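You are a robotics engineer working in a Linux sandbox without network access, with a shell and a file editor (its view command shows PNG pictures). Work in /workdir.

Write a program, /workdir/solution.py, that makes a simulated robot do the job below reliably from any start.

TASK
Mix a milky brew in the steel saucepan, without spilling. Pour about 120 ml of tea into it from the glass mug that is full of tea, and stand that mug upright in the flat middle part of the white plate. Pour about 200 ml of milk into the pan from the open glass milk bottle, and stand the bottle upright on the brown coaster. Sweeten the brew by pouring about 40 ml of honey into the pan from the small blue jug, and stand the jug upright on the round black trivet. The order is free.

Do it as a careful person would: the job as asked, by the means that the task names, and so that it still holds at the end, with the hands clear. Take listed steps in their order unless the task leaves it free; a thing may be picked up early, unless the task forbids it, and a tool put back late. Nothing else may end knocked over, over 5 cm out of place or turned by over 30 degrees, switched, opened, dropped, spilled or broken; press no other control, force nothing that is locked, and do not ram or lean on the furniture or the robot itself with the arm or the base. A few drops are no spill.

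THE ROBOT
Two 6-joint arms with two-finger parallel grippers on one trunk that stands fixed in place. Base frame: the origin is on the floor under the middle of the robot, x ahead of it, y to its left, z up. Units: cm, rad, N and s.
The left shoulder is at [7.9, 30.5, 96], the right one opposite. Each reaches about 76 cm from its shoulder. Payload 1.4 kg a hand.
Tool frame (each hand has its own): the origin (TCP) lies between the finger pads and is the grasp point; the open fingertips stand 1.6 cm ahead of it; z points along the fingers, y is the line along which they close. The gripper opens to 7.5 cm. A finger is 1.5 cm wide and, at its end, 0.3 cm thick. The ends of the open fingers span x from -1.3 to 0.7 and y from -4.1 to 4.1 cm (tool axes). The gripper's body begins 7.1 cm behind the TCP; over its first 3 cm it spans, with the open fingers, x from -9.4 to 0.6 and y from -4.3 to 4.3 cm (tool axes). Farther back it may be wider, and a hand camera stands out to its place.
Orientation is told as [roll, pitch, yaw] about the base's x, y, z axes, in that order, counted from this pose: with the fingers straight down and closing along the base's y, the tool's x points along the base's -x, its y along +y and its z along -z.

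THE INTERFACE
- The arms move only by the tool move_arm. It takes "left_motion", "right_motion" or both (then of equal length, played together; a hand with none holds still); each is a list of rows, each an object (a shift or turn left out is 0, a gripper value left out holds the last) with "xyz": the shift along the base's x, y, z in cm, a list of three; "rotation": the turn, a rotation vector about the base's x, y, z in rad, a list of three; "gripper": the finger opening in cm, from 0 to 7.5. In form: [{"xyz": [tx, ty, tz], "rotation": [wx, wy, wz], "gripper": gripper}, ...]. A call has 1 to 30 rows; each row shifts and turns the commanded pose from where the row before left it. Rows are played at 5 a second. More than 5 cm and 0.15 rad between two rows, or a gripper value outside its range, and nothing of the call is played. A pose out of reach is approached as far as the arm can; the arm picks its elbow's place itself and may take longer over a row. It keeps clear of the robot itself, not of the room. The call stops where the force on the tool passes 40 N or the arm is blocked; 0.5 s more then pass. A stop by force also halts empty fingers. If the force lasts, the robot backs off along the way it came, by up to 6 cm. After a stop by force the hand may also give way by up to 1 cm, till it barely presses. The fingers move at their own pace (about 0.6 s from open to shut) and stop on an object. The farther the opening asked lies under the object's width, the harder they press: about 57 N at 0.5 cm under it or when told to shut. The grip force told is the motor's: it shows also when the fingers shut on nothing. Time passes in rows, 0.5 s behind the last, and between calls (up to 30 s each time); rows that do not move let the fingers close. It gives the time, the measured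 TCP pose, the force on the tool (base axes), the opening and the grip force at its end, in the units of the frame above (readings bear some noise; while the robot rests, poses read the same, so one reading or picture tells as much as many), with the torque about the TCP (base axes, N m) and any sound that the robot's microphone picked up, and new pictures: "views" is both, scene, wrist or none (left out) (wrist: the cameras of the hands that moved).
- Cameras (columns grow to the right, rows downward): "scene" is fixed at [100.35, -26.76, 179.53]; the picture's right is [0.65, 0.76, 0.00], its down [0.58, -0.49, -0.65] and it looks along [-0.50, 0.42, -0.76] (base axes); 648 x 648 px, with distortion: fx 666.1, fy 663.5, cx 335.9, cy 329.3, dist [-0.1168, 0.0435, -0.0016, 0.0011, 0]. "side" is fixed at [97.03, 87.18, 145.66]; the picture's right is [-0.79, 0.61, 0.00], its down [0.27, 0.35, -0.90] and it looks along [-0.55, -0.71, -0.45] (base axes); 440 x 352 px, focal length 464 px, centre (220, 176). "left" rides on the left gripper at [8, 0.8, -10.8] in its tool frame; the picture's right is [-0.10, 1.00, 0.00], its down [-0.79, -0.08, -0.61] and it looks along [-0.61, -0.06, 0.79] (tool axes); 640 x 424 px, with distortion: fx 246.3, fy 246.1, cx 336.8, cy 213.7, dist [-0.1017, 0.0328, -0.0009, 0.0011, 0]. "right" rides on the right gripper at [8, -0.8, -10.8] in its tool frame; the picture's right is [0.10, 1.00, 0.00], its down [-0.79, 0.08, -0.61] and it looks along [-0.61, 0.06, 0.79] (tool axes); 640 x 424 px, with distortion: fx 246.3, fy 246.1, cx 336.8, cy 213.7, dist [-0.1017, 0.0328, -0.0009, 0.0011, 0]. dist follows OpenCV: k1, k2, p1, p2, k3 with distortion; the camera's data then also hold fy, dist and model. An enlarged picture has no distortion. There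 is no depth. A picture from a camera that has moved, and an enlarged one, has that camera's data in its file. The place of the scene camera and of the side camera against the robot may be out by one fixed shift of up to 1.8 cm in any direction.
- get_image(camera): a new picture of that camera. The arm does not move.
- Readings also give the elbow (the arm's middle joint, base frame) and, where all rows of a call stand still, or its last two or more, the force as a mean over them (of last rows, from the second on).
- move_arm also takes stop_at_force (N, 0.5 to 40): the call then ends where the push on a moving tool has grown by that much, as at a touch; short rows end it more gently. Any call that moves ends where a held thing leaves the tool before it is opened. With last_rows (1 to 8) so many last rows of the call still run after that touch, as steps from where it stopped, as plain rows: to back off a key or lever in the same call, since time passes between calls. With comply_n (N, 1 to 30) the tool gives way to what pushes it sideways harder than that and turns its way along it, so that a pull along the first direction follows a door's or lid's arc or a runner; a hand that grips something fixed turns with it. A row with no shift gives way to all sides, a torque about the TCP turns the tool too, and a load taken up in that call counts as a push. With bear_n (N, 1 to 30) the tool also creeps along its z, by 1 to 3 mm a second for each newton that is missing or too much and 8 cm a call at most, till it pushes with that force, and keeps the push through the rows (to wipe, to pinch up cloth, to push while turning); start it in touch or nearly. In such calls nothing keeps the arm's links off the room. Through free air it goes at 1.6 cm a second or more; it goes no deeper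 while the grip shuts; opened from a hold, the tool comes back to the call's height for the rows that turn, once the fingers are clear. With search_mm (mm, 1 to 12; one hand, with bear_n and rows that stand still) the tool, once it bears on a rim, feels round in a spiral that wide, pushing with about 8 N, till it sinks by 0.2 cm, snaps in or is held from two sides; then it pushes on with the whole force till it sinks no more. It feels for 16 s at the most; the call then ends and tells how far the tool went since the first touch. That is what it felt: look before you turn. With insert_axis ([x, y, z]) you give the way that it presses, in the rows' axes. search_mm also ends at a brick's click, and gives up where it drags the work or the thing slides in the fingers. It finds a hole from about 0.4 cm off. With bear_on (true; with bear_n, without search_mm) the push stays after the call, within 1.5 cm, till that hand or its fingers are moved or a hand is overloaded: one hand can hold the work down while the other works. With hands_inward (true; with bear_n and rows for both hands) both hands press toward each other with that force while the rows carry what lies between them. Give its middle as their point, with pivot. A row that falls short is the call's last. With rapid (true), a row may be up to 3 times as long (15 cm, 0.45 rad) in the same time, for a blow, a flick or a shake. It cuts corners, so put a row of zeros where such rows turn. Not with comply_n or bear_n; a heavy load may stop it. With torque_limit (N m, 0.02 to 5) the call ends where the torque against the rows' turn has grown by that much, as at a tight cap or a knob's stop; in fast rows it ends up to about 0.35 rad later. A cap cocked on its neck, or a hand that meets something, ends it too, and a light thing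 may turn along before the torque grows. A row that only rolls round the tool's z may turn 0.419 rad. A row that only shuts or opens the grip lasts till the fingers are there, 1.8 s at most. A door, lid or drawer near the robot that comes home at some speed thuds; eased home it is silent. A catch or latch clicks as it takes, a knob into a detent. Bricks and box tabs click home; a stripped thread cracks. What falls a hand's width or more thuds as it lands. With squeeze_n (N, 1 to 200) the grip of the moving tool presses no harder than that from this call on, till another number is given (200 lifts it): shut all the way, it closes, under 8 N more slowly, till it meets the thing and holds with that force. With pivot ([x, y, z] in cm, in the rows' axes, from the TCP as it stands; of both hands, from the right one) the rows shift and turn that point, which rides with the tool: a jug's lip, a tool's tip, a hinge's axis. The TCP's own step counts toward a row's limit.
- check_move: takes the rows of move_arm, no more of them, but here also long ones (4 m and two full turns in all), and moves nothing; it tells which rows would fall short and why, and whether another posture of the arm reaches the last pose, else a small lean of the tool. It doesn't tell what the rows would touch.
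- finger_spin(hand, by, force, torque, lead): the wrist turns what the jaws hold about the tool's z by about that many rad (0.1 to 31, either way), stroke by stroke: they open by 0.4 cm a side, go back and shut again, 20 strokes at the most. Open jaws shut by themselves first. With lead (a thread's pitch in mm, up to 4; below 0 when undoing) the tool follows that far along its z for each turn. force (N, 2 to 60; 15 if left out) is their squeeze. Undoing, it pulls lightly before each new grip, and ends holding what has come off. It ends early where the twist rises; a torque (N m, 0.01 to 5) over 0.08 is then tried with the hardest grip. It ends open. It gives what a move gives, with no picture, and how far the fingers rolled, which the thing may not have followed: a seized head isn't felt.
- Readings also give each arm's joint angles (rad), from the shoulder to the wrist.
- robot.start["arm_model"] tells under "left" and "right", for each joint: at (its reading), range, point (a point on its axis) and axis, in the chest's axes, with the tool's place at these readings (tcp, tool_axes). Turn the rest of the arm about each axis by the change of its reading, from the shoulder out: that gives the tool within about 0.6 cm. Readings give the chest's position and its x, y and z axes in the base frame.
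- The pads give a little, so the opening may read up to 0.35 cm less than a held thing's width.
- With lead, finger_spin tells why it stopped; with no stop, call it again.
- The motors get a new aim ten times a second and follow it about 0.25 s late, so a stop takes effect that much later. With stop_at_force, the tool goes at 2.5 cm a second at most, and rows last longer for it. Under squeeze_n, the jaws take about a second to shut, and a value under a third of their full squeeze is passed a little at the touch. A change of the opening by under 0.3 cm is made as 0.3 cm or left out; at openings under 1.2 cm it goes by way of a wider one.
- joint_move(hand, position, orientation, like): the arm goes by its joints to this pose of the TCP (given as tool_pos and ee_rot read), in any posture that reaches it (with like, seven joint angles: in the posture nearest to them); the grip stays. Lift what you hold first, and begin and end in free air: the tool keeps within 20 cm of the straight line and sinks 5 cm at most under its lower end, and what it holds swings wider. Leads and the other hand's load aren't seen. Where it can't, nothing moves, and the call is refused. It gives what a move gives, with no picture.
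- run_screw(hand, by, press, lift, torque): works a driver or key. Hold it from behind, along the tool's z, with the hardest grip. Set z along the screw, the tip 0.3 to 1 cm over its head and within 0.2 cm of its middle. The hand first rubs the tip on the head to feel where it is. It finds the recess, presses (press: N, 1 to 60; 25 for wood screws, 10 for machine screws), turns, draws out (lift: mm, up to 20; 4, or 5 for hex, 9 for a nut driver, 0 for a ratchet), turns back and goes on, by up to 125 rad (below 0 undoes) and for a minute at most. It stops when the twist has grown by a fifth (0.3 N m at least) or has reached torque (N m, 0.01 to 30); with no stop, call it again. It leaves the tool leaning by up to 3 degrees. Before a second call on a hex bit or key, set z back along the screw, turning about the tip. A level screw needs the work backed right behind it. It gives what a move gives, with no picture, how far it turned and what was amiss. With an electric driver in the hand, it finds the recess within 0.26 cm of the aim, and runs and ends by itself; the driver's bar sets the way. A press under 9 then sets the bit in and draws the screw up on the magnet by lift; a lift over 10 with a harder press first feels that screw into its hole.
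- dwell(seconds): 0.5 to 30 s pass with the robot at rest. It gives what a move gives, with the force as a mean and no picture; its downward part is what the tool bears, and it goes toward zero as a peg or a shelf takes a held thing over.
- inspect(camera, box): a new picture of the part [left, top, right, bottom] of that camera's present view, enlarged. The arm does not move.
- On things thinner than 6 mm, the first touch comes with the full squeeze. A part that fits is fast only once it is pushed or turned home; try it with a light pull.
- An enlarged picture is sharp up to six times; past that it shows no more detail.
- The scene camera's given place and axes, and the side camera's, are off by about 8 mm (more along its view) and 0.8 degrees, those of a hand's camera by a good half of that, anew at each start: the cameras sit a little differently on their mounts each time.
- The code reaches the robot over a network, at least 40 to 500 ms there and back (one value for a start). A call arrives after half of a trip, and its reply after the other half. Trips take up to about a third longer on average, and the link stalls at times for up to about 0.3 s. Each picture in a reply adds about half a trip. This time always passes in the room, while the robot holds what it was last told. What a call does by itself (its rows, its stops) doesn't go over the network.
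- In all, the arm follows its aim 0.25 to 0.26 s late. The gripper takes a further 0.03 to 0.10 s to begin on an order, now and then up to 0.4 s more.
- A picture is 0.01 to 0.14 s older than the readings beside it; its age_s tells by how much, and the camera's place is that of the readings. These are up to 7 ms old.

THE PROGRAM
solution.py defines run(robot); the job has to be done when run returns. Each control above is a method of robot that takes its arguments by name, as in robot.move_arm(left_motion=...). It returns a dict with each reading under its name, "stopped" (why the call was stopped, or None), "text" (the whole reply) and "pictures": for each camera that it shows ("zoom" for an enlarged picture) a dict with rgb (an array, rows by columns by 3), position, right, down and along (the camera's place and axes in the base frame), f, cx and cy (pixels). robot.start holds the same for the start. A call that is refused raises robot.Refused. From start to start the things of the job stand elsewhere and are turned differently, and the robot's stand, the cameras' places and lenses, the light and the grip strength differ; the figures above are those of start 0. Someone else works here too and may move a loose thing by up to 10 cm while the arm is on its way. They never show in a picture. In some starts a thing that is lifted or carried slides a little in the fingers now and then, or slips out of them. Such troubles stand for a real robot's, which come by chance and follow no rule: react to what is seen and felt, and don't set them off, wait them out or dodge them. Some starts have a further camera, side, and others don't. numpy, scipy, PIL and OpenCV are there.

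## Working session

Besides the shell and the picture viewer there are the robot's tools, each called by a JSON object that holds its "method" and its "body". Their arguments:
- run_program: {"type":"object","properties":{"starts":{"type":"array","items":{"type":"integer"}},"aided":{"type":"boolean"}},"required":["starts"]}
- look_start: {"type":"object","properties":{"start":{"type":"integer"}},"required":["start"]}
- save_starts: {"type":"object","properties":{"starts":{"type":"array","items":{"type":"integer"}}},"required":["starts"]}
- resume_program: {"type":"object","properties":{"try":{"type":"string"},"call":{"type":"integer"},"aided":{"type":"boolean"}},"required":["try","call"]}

Start 0 reads:
time_s: 0.0
left_tool_pos: [29.17, 37.74, 88.45]
left_ee_rot: [0.005, 0.002, -0.008]
left_contact_force: [-0.5, -0.1, -0.1]
left_torque: [0.0, -0.03, 0.01]
left_grip_width: 7.5
left_grasp_force: 0.0
left_joint angles: [-0.269, 0.127, 0.0, 2.079, 0.935, 1.576, -0.278]
left_elbow: [11.18, 31.39, 122.22]
right_tool_pos: [30.58, -29.96, 88.42]
right_ee_rot: [-0.005, -0.002, 0.009]
right_contact_force: [0.0, -0.1, 0.8]
right_torque: [0.01, -0.02, 0.01]
right_grip_width: 7.5
right_grasp_force: 0.1
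right_joint angles: [0.005, 0.14, 0.0, 2.065, 0.934, 1.576, -0.003]
right_elbow: [11.7, -29.99, 122.11]
chest position: [0.0, -0.0, 96.01]
chest axes: [[1.0, 0.0, 0.0], [0.0, 1.0, 0.0], [0.0, 0.0, 1.0]]
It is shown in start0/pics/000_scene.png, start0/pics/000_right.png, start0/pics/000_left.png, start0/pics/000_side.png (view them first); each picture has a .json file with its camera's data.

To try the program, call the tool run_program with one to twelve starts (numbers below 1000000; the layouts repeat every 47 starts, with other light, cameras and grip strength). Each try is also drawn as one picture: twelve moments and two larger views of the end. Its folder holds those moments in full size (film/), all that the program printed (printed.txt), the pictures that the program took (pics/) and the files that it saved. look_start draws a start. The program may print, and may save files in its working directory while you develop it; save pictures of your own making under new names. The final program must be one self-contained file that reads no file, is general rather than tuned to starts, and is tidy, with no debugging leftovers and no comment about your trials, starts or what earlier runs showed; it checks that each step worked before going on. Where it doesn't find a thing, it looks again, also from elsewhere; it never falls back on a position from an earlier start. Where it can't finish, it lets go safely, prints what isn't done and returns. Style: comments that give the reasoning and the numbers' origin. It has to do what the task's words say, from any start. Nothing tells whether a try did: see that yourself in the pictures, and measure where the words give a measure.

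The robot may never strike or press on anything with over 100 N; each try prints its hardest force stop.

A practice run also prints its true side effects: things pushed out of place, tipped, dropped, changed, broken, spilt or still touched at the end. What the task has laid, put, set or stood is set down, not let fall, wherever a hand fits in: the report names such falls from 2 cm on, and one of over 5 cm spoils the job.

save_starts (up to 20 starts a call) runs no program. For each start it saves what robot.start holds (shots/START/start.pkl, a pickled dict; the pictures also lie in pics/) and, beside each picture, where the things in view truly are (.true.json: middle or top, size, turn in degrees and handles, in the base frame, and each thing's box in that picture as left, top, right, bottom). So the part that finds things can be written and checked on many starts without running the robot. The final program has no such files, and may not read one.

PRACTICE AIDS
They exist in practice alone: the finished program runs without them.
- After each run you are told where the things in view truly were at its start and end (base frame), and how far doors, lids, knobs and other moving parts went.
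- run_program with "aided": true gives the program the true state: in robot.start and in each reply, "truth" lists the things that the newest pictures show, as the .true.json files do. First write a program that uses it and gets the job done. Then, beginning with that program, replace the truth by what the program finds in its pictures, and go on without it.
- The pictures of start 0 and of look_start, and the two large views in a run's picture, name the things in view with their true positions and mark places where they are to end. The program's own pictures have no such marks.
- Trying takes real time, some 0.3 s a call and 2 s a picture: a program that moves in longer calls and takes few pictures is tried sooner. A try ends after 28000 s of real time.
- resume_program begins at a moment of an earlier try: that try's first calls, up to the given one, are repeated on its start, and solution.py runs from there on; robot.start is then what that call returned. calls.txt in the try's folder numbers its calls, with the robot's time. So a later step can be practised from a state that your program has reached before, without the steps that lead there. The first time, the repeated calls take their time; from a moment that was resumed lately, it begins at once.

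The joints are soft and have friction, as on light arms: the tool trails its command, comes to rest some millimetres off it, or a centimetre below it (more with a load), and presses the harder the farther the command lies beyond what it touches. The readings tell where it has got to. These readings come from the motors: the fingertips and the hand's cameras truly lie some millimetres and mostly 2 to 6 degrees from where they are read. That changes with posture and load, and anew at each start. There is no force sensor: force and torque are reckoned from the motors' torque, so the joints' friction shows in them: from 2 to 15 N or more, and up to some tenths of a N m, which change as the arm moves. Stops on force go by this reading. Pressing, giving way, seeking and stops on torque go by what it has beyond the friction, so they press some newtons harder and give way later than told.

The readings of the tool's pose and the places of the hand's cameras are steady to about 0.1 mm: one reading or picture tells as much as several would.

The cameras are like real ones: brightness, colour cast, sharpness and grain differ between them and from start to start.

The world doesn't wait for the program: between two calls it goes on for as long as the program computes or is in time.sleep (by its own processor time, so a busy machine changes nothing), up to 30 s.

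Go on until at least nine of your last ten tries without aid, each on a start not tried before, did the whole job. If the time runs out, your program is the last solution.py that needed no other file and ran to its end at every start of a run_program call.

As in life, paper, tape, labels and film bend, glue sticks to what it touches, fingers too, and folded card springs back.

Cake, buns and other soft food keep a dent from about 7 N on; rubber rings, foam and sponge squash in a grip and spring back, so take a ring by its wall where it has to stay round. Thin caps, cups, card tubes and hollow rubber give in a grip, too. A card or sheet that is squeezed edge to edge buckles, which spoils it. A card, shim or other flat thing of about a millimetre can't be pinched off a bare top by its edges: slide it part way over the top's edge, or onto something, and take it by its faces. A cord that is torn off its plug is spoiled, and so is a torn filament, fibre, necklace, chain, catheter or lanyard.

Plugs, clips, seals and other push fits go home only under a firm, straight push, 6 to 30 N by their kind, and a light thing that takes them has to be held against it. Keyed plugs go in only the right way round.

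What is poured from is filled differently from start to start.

```bash
cd /workdir; ls -laR . | head -50; nproc; free -g; python3 -c "import numpy, scipy, cv2, PIL; print(numpy.__version__, scipy.__version__, cv2.__version__, PIL.__version__)"; python3 --version; for f in start0/pics/*.json; do echo $f; cat $f; echo; done
```

```text
.:
total 16
drwxr-xr-x  4 agent agent 4096 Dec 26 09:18 .
drwxr-xr-x 22 root  root  4096 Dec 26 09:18 ..
drwxr-xr-x  2 agent agent 4096 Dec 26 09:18 pics
drwxr-xr-x  3 agent agent 4096 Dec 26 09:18 start0

./pics:
total 8
drwxr-xr-x 2 agent agent 4096 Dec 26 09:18 .
drwxr-xr-x 4 agent agent 4096 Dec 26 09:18 ..

./start0:
total 12
drwxr-xr-x 3 agent agent 4096 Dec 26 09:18 .
drwxr-xr-x 4 agent agent 4096 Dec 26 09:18 ..
drwxr-xr-x 2 agent agent 4096 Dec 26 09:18 pics

./start0/pics:
total 1504
drwxr-xr-x 2 agent agent   4096 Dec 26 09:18 .
drwxr-xr-x 3 agent agent   4096 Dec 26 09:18 ..
-rw-r--r-- 1 agent agent    273 Jan  1  1970 000_left.json
-rw-r--r-- 1 agent agent 309755 Jan  1  1970 000_left.png
-rw-r--r-- 1 agent agent    275 Jan  1  1970 000_right.json
-rw-r--r-- 1 agent agent 330318 Jan  1  1970 000_right.png
-rw-r--r-- 1 agent agent    274 Jan  1  1970 000_scene.json
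-rw-r--r-- 1 agent agent 602976 Jan  1  1970 000_scene.png
-rw-r--r-- 1 agent agent    195 Jan  1  1970 000_side.json
-rw-r--r-- 1 agent agent 264002 Jan  1  1970 000_side.png
2
               total        used        free      shared  buff/cache   available
Mem:               3           0           3           0           0           3
Swap:              0           0           0
2.3.5 1.16.1 4.12.0 12.3.0
Python 3.13.15
start0/pics/000_left.json
{"position": [21.15, 38.62, 99.27], "right": [0.1056, 0.9944, 0.006], "down": [0.787, -0.0872, 0.6109], "along": [0.6079, -0.0598, -0.7917], "f": 246.3, "cx": 336.8, "cy": 213.7, "fy": 246.1, "dist": [-0.1017, 0.0328, -0.0009, 0.0011, 0], "model": "radial", "age_s": 0.093}
start0/pics/000_right.json
{"position": [22.58, -30.85, 99.2], "right": [-0.1076, 0.9942, -0.0053], "down": [0.7847, 0.0881, 0.6137], "along": [0.6105, 0.0618, -0.7895], "f": 246.3, "cx": 336.8, "cy": 213.7, "fy": 246.1, "dist": [-0.1017, 0.0328, -0.0009, 0.0011, 0], "model": "radial", "age_s": 0.097}
start0/pics/000_scene.json
{"position": [100.35, -26.76, 179.53], "right": [0.6475, 0.7621, 0.0], "down": [0.5768, -0.49, -0.6536], "along": [-0.4981, 0.4232, -0.7569], "f": 666.1, "cx": 335.9, "cy": 329.3, "fy": 663.5, "dist": [-0.1168, 0.0435, -0.0016, 0.0011, 0], "model": "radial", "age_s": 0.095}
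start0/pics/000_side.json
{"position": [97.03, 87.18, 145.66], "right": [-0.7898, 0.6133, 0.0], "down": [0.273, 0.3516, -0.8955], "along": [-0.5492, -0.7073, -0.4451], "f": 463.8, "cx": 220.0, "cy": 176.0, "age_s": 0.124}
```

View /workdir/start0/pics/000_scene.png

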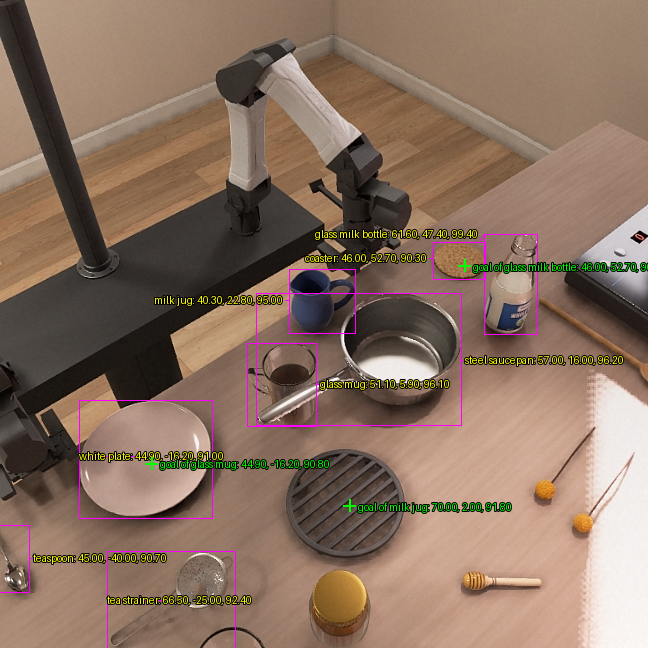

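View /workdir/start0/pics/000_right.png

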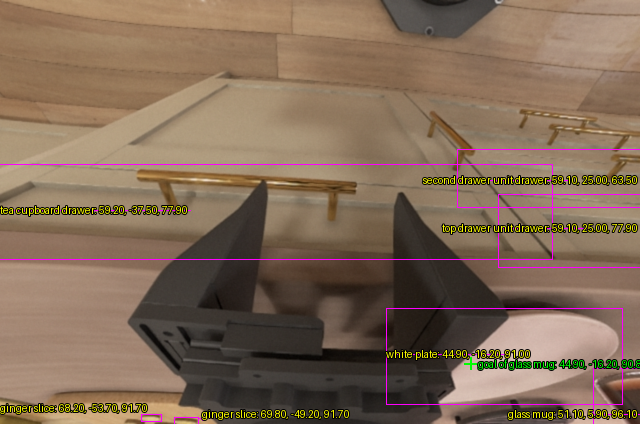

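View /workdir/start0/pics/000_left.png

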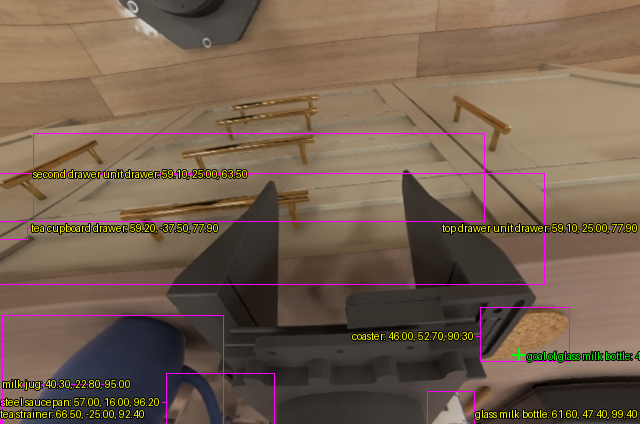

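View /workdir/start0/pics/000_side.png

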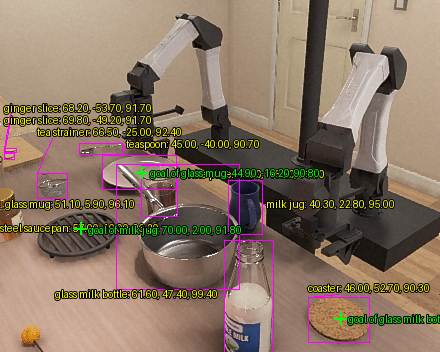

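{"method": "save_starts", "body": {"starts": [0,1,2,3,4,5,6,7,8,9,10,11,12,13,14,15,16,17,18,19]}}

```text
shots/0: start.pkl, pics/000_scene.true.json, pics/000_right.true.json, pics/000_left.true.json, pics/000_side.true.json
shots/1: start.pkl, pics/000_scene.true.json, pics/000_right.true.json, pics/000_left.true.json, pics/000_side.true.json
shots/2: start.pkl, pics/000_scene.true.json, pics/000_right.true.json, pics/000_left.true.json, pics/000_side.true.json
shots/3: start.pkl, pics/000_scene.true.json, pics/000_right.true.json, pics/000_left.true.json, pics/000_side.true.json
shots/4: start.pkl, pics/000_scene.true.json, pics/000_right.true.json, pics/000_left.true.json, pics/000_side.true.json
shots/5: start.pkl, pics/000_scene.true.json, pics/000_right.true.json, pics/000_left.true.json, pics/000_side.true.json
shots/6: start.pkl, pics/000_scene.true.json, pics/000_right.true.json, pics/000_left.true.json, pics/000_side.true.json
shots/7: start.pkl, pics/000_scene.true.json, pics/000_right.true.json, pics/000_left.true.json, pics/000_side.true.json
shots/8: start.pkl, pics/000_scene.true.json, pics/000_right.true.json, pics/000_left.true.json, pics/000_side.true.json
shots/9: start.pkl, pics/000_scene.true.json, pics/000_right.true.json, pics/000_left.true.json, pics/000_side.true.json
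shots/10: start.pkl, pics/000_scene.true.json, pics/000_right.true.json, pics/000_left.true.json, pics/000_side.true.json
shots/11: start.pkl, pics/000_scene.true.json, pics/000_right.true.json, pics/000_left.true.json, pics/000_side.true.json
shots/12: start.pkl, pics/000_scene.true.json, pics/000_right.true.json, pics/000_left.true.json, pics/000_side.true.json
shots/13: start.pkl, pics/000_scene.true.json, pics/000_right.true.json, pics/000_left.true.json, pics/000_side.true.json
shots/14: start.pkl, pics/000_scene.true.json, pics/000_right.true.json, pics/000_left.true.json, pics/000_side.true.json
shots/15: start.pkl, pics/000_scene.true.json, pics/000_right.true.json, pics/000_left.true.json, pics/000_side.true.json
shots/16: start.pkl, pics/000_scene.true.json, pics/000_right.true.json, pics/000_left.true.json, pics/000_side.true.json
shots/17: start.pkl, pics/000_scene.true.json, pics/000_right.true.json, pics/000_left.true.json, pics/000_side.true.json
shots/18: start.pkl, pics/000_scene.true.json, pics/000_right.true.json, pics/000_left.true.json, pics/000_side.true.json
shots/19: start.pkl, pics/000_scene.true.json, pics/000_right.true.json, pics/000_left.true.json, pics/000_side.true.json
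```

```bash
cd /workdir; ls -la shots/0 shots/0/pics; python3 - <<'E'
import pickle, json, numpy as np
d=pickle.load(open('shots/0/start.pkl','rb'))
def show(d,ind=0):
    for k,v in d.items():
        if isinstance(v,dict):
            print(' '*ind+k+':'); show(v,ind+2)
        elif isinstance(v,np.ndarray) and v.size>20: print(' '*ind+k, v.shape, v.dtype)
        else: print(' '*ind+k, repr(v))
show(d)
E
for c in scene side left right; do echo $c; cat shots/0/pics/000_$c.true.json; echo; done
```

```text
shots/0:
total 3292
drwxr-xr-x  3 agent agent    4096 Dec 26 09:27 .
drwxr-xr-x 22 agent agent    4096 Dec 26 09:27 ..
drwxr-xr-x  2 agent agent    4096 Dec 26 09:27 pics
-rw-r--r--  1 agent agent 3357866 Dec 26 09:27 start.pkl

shots/0/pics:
total 1520
drwxr-xr-x 2 agent agent   4096 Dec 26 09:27 .
drwxr-xr-x 3 agent agent   4096 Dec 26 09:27 ..
-rw-r--r-- 1 agent agent    273 Jan  1  1970 000_left.json
-rw-r--r-- 1 agent agent 308321 Jan  1  1970 000_left.png
-rw-r--r-- 1 agent agent   2536 Jan  1  1970 000_left.true.json
-rw-r--r-- 1 agent agent    275 Jan  1  1970 000_right.json
-rw-r--r-- 1 agent agent 330321 Jan  1  1970 000_right.png
-rw-r--r-- 1 agent agent   2514 Jan  1  1970 000_right.true.json
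-rw-r--r-- 1 agent agent    274 Jan  1  1970 000_scene.json
-rw-r--r-- 1 agent agent 610507 Jan  1  1970 000_scene.png
-rw-r--r-- 1 agent agent   2541 Jan  1  1970 000_scene.true.json
-rw-r--r-- 1 agent agent    195 Jan  1  1970 000_side.json
-rw-r--r-- 1 agent agent 257793 Jan  1  1970 000_side.png
-rw-r--r-- 1 agent agent   2593 Jan  1  1970 000_side.true.json
stopped None
text 'time_s: 0.0\nleft_tool_pos: [29.17, 37.74, 88.45]\nleft_ee_rot: [0.005, 0.002, -0.008]\nleft_contact_force: [-0.5, -0.1, -0.1]\nleft_torque: [0.0, -0.03, 0.01]\nleft_grip_width: 7.5\nleft_grasp_force: 0.0\nleft_joint angles: [-0.269, 0.127, 0.0, 2.079, 0.935, 1.576, -0.278]\nleft_elbow: [11.18, 31.39, 122.22]\nright_tool_pos: [30.58, -29.96, 88.42]\nright_ee_rot: [-0.005, -0.002, 0.009]\nright_contact_force: [0.0, -0.1, 0.8]\nright_torque: [0.01, -0.02, 0.01]\nright_grip_width: 7.5\nright_grasp_force: 0.1\nright_joint angles: [0.005, 0.14, 0.0, 2.065, 0.934, 1.576, -0.003]\nright_elbow: [11.7, -29.99, 122.11]\nchest position: [0.0, -0.0, 96.01]\nchest axes: [[1.0, 0.0, 0.0], [0.0, 1.0, 0.0], [0.0, 0.0, 1.0]]'
time_s 0.0
left_tool_pos [29.17, 37.74, 88.45]
left_ee_rot [0.005, 0.002, -0.008]
left_contact_force [-0.5, -0.1, -0.1]
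left_torque [0.0, -0.03, 0.01]
left_grip_width 7.5
left_grasp_force 0.0
left_joint angles [-0.269, 0.127, 0.0, 2.079, 0.935, 1.576, -0.278]
left_elbow [11.18, 31.39, 122.22]
right_tool_pos [30.58, -29.96, 88.42]
right_ee_rot [-0.005, -0.002, 0.009]
right_contact_force [0.0, -0.1, 0.8]
right_torque [0.01, -0.02, 0.01]
right_grip_width 7.5
right_grasp_force 0.1
right_joint angles [0.005, 0.14, 0.0, 2.065, 0.934, 1.576, -0.003]
right_elbow [11.7, -29.99, 122.11]
chest position [0.0, -0.0, 96.01]
chest axes [[1.0, 0.0, 0.0], [0.0, 1.0, 0.0], [0.0, 0.0, 1.0]]
pictures:
  scene:
    position array([100.35, -26.76, 179.53])
    right array([0.6475, 0.7621, 0.    ])
    down array([ 0.5768, -0.49  , -0.6536])
    along array([-0.4981,  0.4232, -0.7569])
    f 666.1
    cx 335.9
    cy 329.3
    fy 663.5
    dist array([-0.1168,  0.0435, -0.0016,  0.0011,  0.    ])
    model 'radial'
    age_s 0.095
    rgb (648, 648, 3) uint8
  right:
    position array([ 22.58, -30.85,  99.2 ])
    right array([-0.1076,  0.9942, -0.0053])
    down array([0.7847, 0.0881, 0.6137])
    along array([ 0.6105,  0.0618, -0.7895])
    f 246.3
    cx 336.8
    cy 213.7
    fy 246.1
    dist array([-0.1017,  0.0328, -0.0009,  0.0011,  0.    ])
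    model 'radial'
    age_s 0.097
    rgb (424, 640, 3) uint8
  left:
    position array([21.15, 38.62, 99.27])
    right array([0.1056, 0.9944, 0.006 ])
    down array([ 0.787 , -0.0872,  0.6109])
    along array([ 0.6079, -0.0598, -0.7917])
    f 246.3
    cx 336.8
    cy 213.7
    fy 246.1
    dist array([-0.1017,  0.0328, -0.0009,  0.0011,  0.    ])
    model 'radial'
    age_s 0.093
    rgb (424, 640, 3) uint8
  side:
    position array([ 97.03,  87.18, 145.66])
    right array([-0.7898,  0.6133,  0.    ])
    down array([ 0.273 ,  0.3516, -0.8955])
    along array([-0.5492, -0.7073, -0.4451])
    f 463.8
    cx 220.0
    cy 176.0
    age_s 0.124
    rgb (352, 440, 3) uint8
arm_model:
  left:
    at [-0.26913, 0.12741, 0.0, 2.07816, 0.93585, 1.5769, -0.27768]
    range [[-2.58309, 3.01942], [-1.53589, 2.05949], [0.0, 0.0], [0.03491, 3.05433], [-1.53589, 1.53589], [0.03491, 3.10669], [-2.05949, 2.05949]]
    point [[6.0, 30.0, -4.09], [7.93, 30.53, 0.0], [7.93, 30.53, 0.0], [11.16, 31.42, 26.19], [33.61, 37.61, 16.49], [37.42, 38.66, 9.09], [33.6, 37.63, 5.56]]
    axis [[0.0, 0.0, -1.0], [-0.2658, 0.964, 0.0], [0.0, 0.0, 0.0], [-0.2658, 0.964, 0.0], [-0.2658, 0.964, 0.0], [0.964, 0.2658, 0.0], [0.0016, -0.0059, 1.0]]
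    slides [False, False, False, False, False, False, False]
    tcp [29.18, 37.75, -7.54]
    tool_axes [[-1.0, 0.0087, 0.0016], [0.0087, 0.9999, 0.0059], [-0.0016, 0.0059, -1.0]]
  right:
    at [0.00559, 0.13963, 0.0, 2.0656, 0.93445, 1.57586, -0.00401]
    range [[-2.58309, 3.01942], [-1.53589, 2.05949], [0.0, 0.0], [0.03491, 3.05433], [-1.53589, 1.53589], [0.03491, 3.10669], [-2.05949, 2.05949]]
    point [[6.0, -30.0, -4.09], [8.0, -29.99, 0.0], [8.0, -29.99, 0.0], [11.67, -29.97, 26.14], [34.96, -29.84, 16.46], [38.93, -29.82, 9.06], [34.98, -29.86, 5.53]]
    axis [[0.0, 0.0, 1.0], [-0.0056, 1.0, 0.0], [0.0, 0.0, 0.0], [-0.0056, 1.0, 0.0], [-0.0056, 1.0, 0.0], [-1.0, -0.0056, -0.0019], [0.0019, -0.0051, -1.0]]
    slides [False, False, False, False, False, False, False]
    tcp [30.61, -29.97, -7.58]
    tool_axes [[-1.0, -0.0095, -0.0019], [-0.0095, 0.9999, -0.0051], [0.0019, -0.0051, -1.0]]
scene
{"time_s": 0.0, "things": [{"name": "glass mug", "centre": [51.1, 5.9, 96.1], "size": [10.4, 8.0, 12.1], "yaw": -135.0, "tilt": 0, "foot_top_z": [90.0, 102.1], "box": [247, 343, 316, 426]}, {"name": "steel saucepan", "centre": [57.0, 16.0, 96.2], "size": [37.2, 18.8, 12.4], "yaw": -90.0, "tilt": 0, "foot_top_z": [90.0, 102.4], "handles": [[57.0, 5.0, 100.8]], "box": [256, 293, 461, 425]}, {"name": "white plate", "top": [44.9, -16.2, 90.8], "size": [10.0, 10.0], "yaw": -97.0}, {"name": "glass milk bottle", "centre": [61.6, 47.4, 99.4], "size": [7.2, 7.2, 18.8], "yaw": 92.0, "tilt": 0, "foot_top_z": [90.0, 108.8], "box": [484, 234, 537, 334]}, {"name": "coaster", "top": [46.0, 52.7, 90.6], "size": [8.0, 8.0], "yaw": -179.0}, {"name": "milk jug", "centre": [40.3, 22.8, 95.0], "size": [11.5, 7.5, 10.0], "yaw": 63.0, "tilt": 0, "foot_top_z": [90.0, 100.0], "handles": [[42.8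, 27.6, 96.4]], "box": [289, 269, 355, 333]}, {"name": "trivet", "top": [70.0, 2.0, 91.8], "size": [11.6, 11.6], "yaw": -90.0}, {"name": "teaspoon", "centre": [45.0, -40.0, 90.7], "size": [14.0, 2.9, 1.4], "yaw": 0.0, "tilt": 0, "foot_top_z": [90.0, 91.4], "handles": [[43.1, -40.0, 90.7]], "box": [-8, 525, 29, 592]}, {"name": "white plate", "centre": [44.9, -16.2, 91.0], "size": [20.0, 20.0, 1.9], "yaw": -97.0, "tilt": 0, "foot_top_z": [90.0, 91.9], "box": [79, 400, 212, 518]}, {"name": "coaster", "centre": [46.0, 52.7, 90.3], "size": [10.0, 10.0, 0.6], "yaw": -179.0, "tilt": 0, "foot_top_z": [90.0, 90.6], "box": [433, 242, 485, 279]}, {"name": "tea cupboard drawer", "centre": [59.2, -37.5, 77.9], "handles": [[34.7, -37.5, 79.7]], "moves": "slides", "axis": [-1.0, 0.0, 0.0], "now": 0.0, "shut_open": [0.0, 47.5]}, {"name": "top drawer unit drawer", "centre": [59.1, 25.0, 77.9], "handles": [[34.7, 25.0, 79.7]], "moves": "slides", "axis": [-1.0, 0.0, 0.0], "now": 0.0, "shut_open": [0.0, 47.5]}, {"name": "tea strainer", "centre": [66.5, -25.0, 92.4], "size": [18.4, 6.5, 4.7], "yaw": 82.0, "tilt": 0, "foot_top_z": [90.0, 94.7], "handles": [[65.9, -29.0, 91.4]], "box": [107, 551, 235, 649]}, {"name": "second drawer unit drawer", "centre": [59.1, 25.0, 63.5], "handles": [[34.7, 25.0, 65.3]], "moves": "slides", "axis": [-1.0, 0.0, 0.0], "now": 0.0, "shut_open": [0.0, 47.5]}, {"name": "ginger slice", "centre": [69.8, -49.2, 91.7], "size": [3.1, 2.6, 0.4], "yaw": -90.0, "tilt": 0, "foot_top_z": [91.5, 91.9]}, {"name": "ginger slice", "centre": [68.2, -53.7, 91.7], "size": [3.4, 2.3, 0.3], "yaw": -43.0, "tilt": 0, "foot_top_z": [91.5, 91.8]}]}
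side
{"time_s": 0.0, "things": [{"name": "glass mug", "centre": [51.1, 5.9, 96.1], "size": [10.4, 8.0, 12.1], "yaw": -135.0, "tilt": 0, "foot_top_z": [90.0, 102.1], "box": [141, 165, 177, 216]}, {"name": "steel saucepan", "centre": [57.0, 16.0, 96.2], "size": [37.2, 18.8, 12.4], "yaw": -90.0, "tilt": 0, "foot_top_z": [90.0, 102.4], "handles": [[57.0, 5.0, 100.8]], "box": [116, 164, 239, 289]}, {"name": "white plate", "top": [44.9, -16.2, 90.8], "size": [10.0, 10.0], "yaw": -97.0}, {"name": "glass milk bottle", "centre": [61.6, 47.4, 99.4], "size": [7.2, 7.2, 18.8], "yaw": 92.0, "tilt": 0, "foot_top_z": [90.0, 108.8], "box": [224, 240, 273, 352]}, {"name": "coaster", "top": [46.0, 52.7, 90.6], "size": [8.0, 8.0], "yaw": -179.0}, {"name": "milk jug", "centre": [40.3, 22.8, 95.0], "size": [11.5, 7.5, 10.0], "yaw": 63.0, "tilt": 0, "foot_top_z": [90.0, 100.0], "handles": [[42.8, 27.6, 96.4]], "box": [228, 180, 262, 234]}, {"name": "trivet", "top": [70.0, 2.0, 91.8], "size": [11.6, 11.6], "yaw": -90.0}, {"name": "teaspoon", "centre": [45.0, -40.0, 90.7], "size": [14.0, 2.9, 1.4], "yaw": 0.0, "tilt": 0, "foot_top_z": [90.0, 91.4], "handles": [[43.1, -40.0, 90.7]], "box": [79, 143, 122, 154]}, {"name": "white plate", "centre": [44.9, -16.2, 91.0], "size": [20.0, 20.0, 1.9], "yaw": -97.0, "tilt": 0, "foot_top_z": [90.0, 91.9], "box": [102, 155, 176, 189]}, {"name": "coaster", "centre": [46.0, 52.7, 90.3], "size": [10.0, 10.0, 0.6], "yaw": -179.0, "tilt": 0, "foot_top_z": [90.0, 90.6], "box": [308, 297, 369, 342]}, {"name": "tea cupboard drawer", "centre": [59.2, -37.5, 77.9], "handles": [[34.7, -37.5, 79.7]], "moves": "slides", "axis": [-1.0, 0.0, 0.0], "now": 0.0, "shut_open": [0.0, 47.5]}, {"name": "top drawer unit drawer", "centre": [59.1, 25.0, 77.9], "handles": [[34.7, 25.0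, 79.7]], "moves": "slides", "axis": [-1.0, 0.0, 0.0], "now": 0.0, "shut_open": [0.0, 47.5]}, {"name": "tea strainer", "centre": [66.5, -25.0, 92.4], "size": [18.4, 6.5, 4.7], "yaw": 82.0, "tilt": 0, "foot_top_z": [90.0, 94.7], "handles": [[65.9, -29.0, 91.4]], "box": [37, 173, 67, 198]}, {"name": "second drawer unit drawer", "centre": [59.1, 25.0, 63.5], "handles": [[34.7, 25.0, 65.3]], "moves": "slides", "axis": [-1.0, 0.0, 0.0], "now": 0.0, "shut_open": [0.0, 47.5]}, {"name": "ginger slice", "centre": [69.8, -49.2, 91.7], "size": [3.1, 2.6, 0.4], "yaw": -90.0, "tilt": 0, "foot_top_z": [91.5, 91.9], "box": [4, 153, 14, 159]}, {"name": "ginger slice", "centre": [68.2, -53.7, 91.7], "size": [3.4, 2.3, 0.3], "yaw": -43.0, "tilt": 0, "foot_top_z": [91.5, 91.8], "box": [4, 148, 16, 152]}]}
left
{"time_s": 0.0, "things": [{"name": "glass mug", "centre": [51.1, 5.9, 96.1], "size": [10.4, 8.0, 12.1], "yaw": -135.0, "tilt": 0, "foot_top_z": [90.0, 102.1]}, {"name": "steel saucepan", "centre": [57.0, 16.0, 96.2], "size": [37.2, 18.8, 12.4], "yaw": -90.0, "tilt": 0, "foot_top_z": [90.0, 102.4], "handles": [[57.0, 5.0, 100.8]], "box": [166, 373, 274, 437]}, {"name": "white plate", "top": [44.9, -16.2, 90.8], "size": [10.0, 10.0], "yaw": -97.0}, {"name": "glass milk bottle", "centre": [61.6, 47.4, 99.4], "size": [7.2, 7.2, 18.8], "yaw": 92.0, "tilt": 0, "foot_top_z": [90.0, 108.8], "box": [427, 391, 474, 436]}, {"name": "coaster", "top": [46.0, 52.7, 90.6], "size": [8.0, 8.0], "yaw": -179.0}, {"name": "milk jug", "centre": [40.3, 22.8, 95.0], "size": [11.5, 7.5, 10.0], "yaw": 63.0, "tilt": 0, "foot_top_z": [90.0, 100.0], "handles": [[42.8, 27.6, 96.4]], "box": [2, 315, 223, 448]}, {"name": "trivet", "top": [70.0, 2.0, 91.8], "size": [11.6, 11.6], "yaw": -90.0}, {"name": "teaspoon",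 "centre": [45.0, -40.0, 90.7], "size": [14.0, 2.9, 1.4], "yaw": 0.0, "tilt": 0, "foot_top_z": [90.0, 91.4], "handles": [[43.1, -40.0, 90.7]]}, {"name": "white plate", "centre": [44.9, -16.2, 91.0], "size": [20.0, 20.0, 1.9], "yaw": -97.0, "tilt": 0, "foot_top_z": [90.0, 91.9]}, {"name": "coaster", "centre": [46.0, 52.7, 90.3], "size": [10.0, 10.0, 0.6], "yaw": -179.0, "tilt": 0, "foot_top_z": [90.0, 90.6], "box": [480, 307, 569, 361]}, {"name": "tea cupboard drawer", "centre": [59.2, -37.5, 77.9], "handles": [[34.7, -37.5, 79.7]], "moves": "slides", "axis": [-1.0, 0.0, 0.0], "now": 0.0, "shut_open": [0.0, 47.5], "box": [-2, 221, 27, 239]}, {"name": "top drawer unit drawer", "centre": [59.1, 25.0, 77.9], "handles": [[34.7, 25.0, 79.7]], "moves": "slides", "axis": [-1.0, 0.0, 0.0], "now": 0.0, "shut_open": [0.0, 47.5], "box": [-4, 173, 544, 284]}, {"name": "tea strainer", "centre": [66.5, -25.0, 92.4], "size": [18.4, 6.5, 4.7], "yaw": 82.0, "tilt": 0, "foot_top_z": [90.0, 94.7], "handles": [[65.9, -29.0, 91.4]], "box": [-27, 434, 7, 454]}, {"name": "second drawer unit drawer", "centre": [59.1, 25.0, 63.5], "handles": [[34.7, 25.0, 65.3]], "moves": "slides", "axis": [-1.0, 0.0, 0.0], "now": 0.0, "shut_open": [0.0, 47.5], "box": [33, 133, 484, 221]}, {"name": "ginger slice", "centre": [69.8, -49.2, 91.7], "size": [3.1, 2.6, 0.4], "yaw": -90.0, "tilt": 0, "foot_top_z": [91.5, 91.9]}, {"name": "ginger slice", "centre": [68.2, -53.7, 91.7], "size": [3.4, 2.3, 0.3], "yaw": -43.0, "tilt": 0, "foot_top_z": [91.5, 91.8]}]}
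right
{"time_s": 0.0, "things": [{"name": "glass mug", "centre": [51.1, 5.9, 96.1], "size": [10.4, 8.0, 12.1], "yaw": -135.0, "tilt": 0, "foot_top_z": [90.0, 102.1], "box": [593, 368, 705, 455]}, {"name": "steel saucepan", "centre": [57.0, 16.0, 96.2], "size": [37.2, 18.8, 12.4], "yaw": -90.0, "tilt": 0, "foot_top_z": [90.0, 102.4], "handles": [[57.0, 5.0, 100.8]]}, {"name": "white plate", "top": [44.9, -16.2, 90.8], "size": [10.0, 10.0], "yaw": -97.0}, {"name": "glass milk bottle", "centre": [61.6, 47.4, 99.4], "size": [7.2, 7.2, 18.8], "yaw": 92.0, "tilt": 0, "foot_top_z": [90.0, 108.8]}, {"name": "coaster", "top": [46.0, 52.7, 90.6], "size": [8.0, 8.0], "yaw": -179.0}, {"name": "milk jug", "centre": [40.3, 22.8, 95.0], "size": [11.5, 7.5, 10.0], "yaw": 63.0, "tilt": 0, "foot_top_z": [90.0, 100.0], "handles": [[42.8, 27.6, 96.4]]}, {"name": "trivet", "top": [70.0, 2.0, 91.8], "size": [11.6, 11.6], "yaw": -90.0}, {"name": "teaspoon", "centre": [45.0, -40.0, 90.7], "size": [14.0, 2.9, 1.4], "yaw": 0.0, "tilt": 0, "foot_top_z": [90.0, 91.4], "handles": [[43.1, -40.0, 90.7]]}, {"name": "white plate", "centre": [44.9, -16.2, 91.0], "size": [20.0, 20.0, 1.9], "yaw": -97.0, "tilt": 0, "foot_top_z": [90.0, 91.9], "box": [386, 308, 622, 404]}, {"name": "coaster", "centre": [46.0, 52.7, 90.3], "size": [10.0, 10.0, 0.6], "yaw": -179.0, "tilt": 0, "foot_top_z": [90.0, 90.6]}, {"name": "tea cupboard drawer", "centre": [59.2, -37.5, 77.9], "handles": [[34.7, -37.5, 79.7]], "moves": "slides", "axis": [-1.0, 0.0, 0.0], "now": 0.0, "shut_open": [0.0, 47.5], "box": [-3, 164, 552, 259]}, {"name": "top drawer unit drawer", "centre": [59.1, 25.0, 77.9], "handles": [[34.7, 25.0, 79.7]], "moves": "slides", "axis": [-1.0, 0.0, 0.0], "now": 0.0, "shut_open": [0.0, 47.5], "box": [498, 194, 680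, 267]}, {"name": "tea strainer", "centre": [66.5, -25.0, 92.4], "size": [18.4, 6.5, 4.7], "yaw": 82.0, "tilt": 0, "foot_top_z": [90.0, 94.7], "handles": [[65.9, -29.0, 91.4]]}, {"name": "second drawer unit drawer", "centre": [59.1, 25.0, 63.5], "handles": [[34.7, 25.0, 65.3]], "moves": "slides", "axis": [-1.0, 0.0, 0.0], "now": 0.0, "shut_open": [0.0, 47.5], "box": [457, 149, 681, 207]}, {"name": "ginger slice", "centre": [69.8, -49.2, 91.7], "size": [3.1, 2.6, 0.4], "yaw": -90.0, "tilt": 0, "foot_top_z": [91.5, 91.9], "box": [174, 417, 198, 425]}, {"name": "ginger slice", "centre": [68.2, -53.7, 91.7], "size": [3.4, 2.3, 0.3], "yaw": -43.0, "tilt": 0, "foot_top_z": [91.5, 91.8], "box": [141, 414, 161, 421]}]}
```

{"method": "save_starts", "body": {"starts": [20,21,22,23,24,25,26,27,28,29,30,31,32,33,34,35,36,37,38,39]}}

```text
shots/20: start.pkl, pics/000_scene.true.json, pics/000_right.true.json, pics/000_left.true.json, pics/000_side.true.json
shots/21: start.pkl, pics/000_scene.true.json, pics/000_right.true.json, pics/000_left.true.json, pics/000_side.true.json
shots/22: start.pkl, pics/000_scene.true.json, pics/000_right.true.json, pics/000_left.true.json, pics/000_side.true.json
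shots/23: start.pkl, pics/000_scene.true.json, pics/000_right.true.json, pics/000_left.true.json, pics/000_side.true.json
shots/24: start.pkl, pics/000_scene.true.json, pics/000_right.true.json, pics/000_left.true.json, pics/000_side.true.json
shots/25: start.pkl, pics/000_scene.true.json, pics/000_right.true.json, pics/000_left.true.json, pics/000_side.true.json
shots/26: start.pkl, pics/000_scene.true.json, pics/000_right.true.json, pics/000_left.true.json, pics/000_side.true.json
shots/27: start.pkl, pics/000_scene.true.json, pics/000_right.true.json, pics/000_left.true.json, pics/000_side.true.json
shots/28: start.pkl, pics/000_scene.true.json, pics/000_right.true.json, pics/000_left.true.json, pics/000_side.true.json
shots/29: start.pkl, pics/000_scene.true.json, pics/000_right.true.json, pics/000_left.true.json, pics/000_side.true.json
shots/30: start.pkl, pics/000_scene.true.json, pics/000_right.true.json, pics/000_left.true.json, pics/000_side.true.json
shots/31: start.pkl, pics/000_scene.true.json, pics/000_right.true.json, pics/000_left.true.json, pics/000_side.true.json
shots/32: start.pkl, pics/000_scene.true.json, pics/000_right.true.json, pics/000_left.true.json, pics/000_side.true.json
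shots/33: start.pkl, pics/000_scene.true.json, pics/000_right.true.json, pics/000_left.true.json, pics/000_side.true.json
shots/34: start.pkl, pics/000_scene.true.json, pics/000_right.true.json, pics/000_left.true.json, pics/000_side.true.json
shots/35: start.pkl, pics/000_scene.true.json, pics/000_right.true.json, pics/000_left.true.json, pics/000_side.true.json
shots/36: start.pkl, pics/000_scene.true.json, pics/000_right.true.json, pics/000_left.true.json, pics/000_side.true.json
shots/37: start.pkl, pics/000_scene.true.json, pics/000_right.true.json, pics/000_left.true.json, pics/000_side.true.json
shots/38: start.pkl, pics/000_scene.true.json, pics/000_right.true.json, pics/000_left.true.json, pics/000_side.true.json
shots/39: start.pkl, pics/000_scene.true.json, pics/000_right.true.json, pics/000_left.true.json, pics/000_side.true.json
```

{"method": "save_starts", "body": {"starts": [40,41,42,43,44,45,46,47,48,49,50,51,52,53,54,55,56,57,58,59]}}

```text
shots/40: start.pkl, pics/000_scene.true.json, pics/000_right.true.json, pics/000_left.true.json, pics/000_side.true.json
shots/41: start.pkl, pics/000_scene.true.json, pics/000_right.true.json, pics/000_left.true.json, pics/000_side.true.json
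shots/42: start.pkl, pics/000_scene.true.json, pics/000_right.true.json, pics/000_left.true.json, pics/000_side.true.json
shots/43: start.pkl, pics/000_scene.true.json, pics/000_right.true.json, pics/000_left.true.json, pics/000_side.true.json
shots/44: start.pkl, pics/000_scene.true.json, pics/000_right.true.json, pics/000_left.true.json, pics/000_side.true.json
shots/45: start.pkl, pics/000_scene.true.json, pics/000_right.true.json, pics/000_left.true.json, pics/000_side.true.json
shots/46: start.pkl, pics/000_scene.true.json, pics/000_right.true.json, pics/000_left.true.json, pics/000_side.true.json
shots/47: start.pkl, pics/000_scene.true.json, pics/000_right.true.json, pics/000_left.true.json, pics/000_side.true.json
shots/48: start.pkl, pics/000_scene.true.json, pics/000_right.true.json, pics/000_left.true.json, pics/000_side.true.json
shots/49: start.pkl, pics/000_scene.true.json, pics/000_right.true.json, pics/000_left.true.json, pics/000_side.true.json
shots/50: start.pkl, pics/000_scene.true.json, pics/000_right.true.json, pics/000_left.true.json, pics/000_side.true.json
shots/51: start.pkl, pics/000_scene.true.json, pics/000_right.true.json, pics/000_left.true.json, pics/000_side.true.json
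shots/52: start.pkl, pics/000_scene.true.json, pics/000_right.true.json, pics/000_left.true.json, pics/000_side.true.json
shots/53: start.pkl, pics/000_scene.true.json, pics/000_right.true.json, pics/000_left.true.json, pics/000_side.true.json
shots/54: start.pkl, pics/000_scene.true.json, pics/000_right.true.json, pics/000_left.true.json, pics/000_side.true.json
shots/55: start.pkl, pics/000_scene.true.json, pics/000_right.true.json, pics/000_left.true.json, pics/000_side.true.json
shots/56: start.pkl, pics/000_scene.true.json, pics/000_right.true.json, pics/000_left.true.json, pics/000_side.true.json
shots/57: start.pkl, pics/000_scene.true.json, pics/000_right.true.json, pics/000_left.true.json, pics/000_side.true.json
shots/58: start.pkl, pics/000_scene.true.json, pics/000_right.true.json, pics/000_left.true.json, pics/000_side.true.json
shots/59: start.pkl, pics/000_scene.true.json, pics/000_right.true.json, pics/000_left.true.json, pics/000_side.true.json
```

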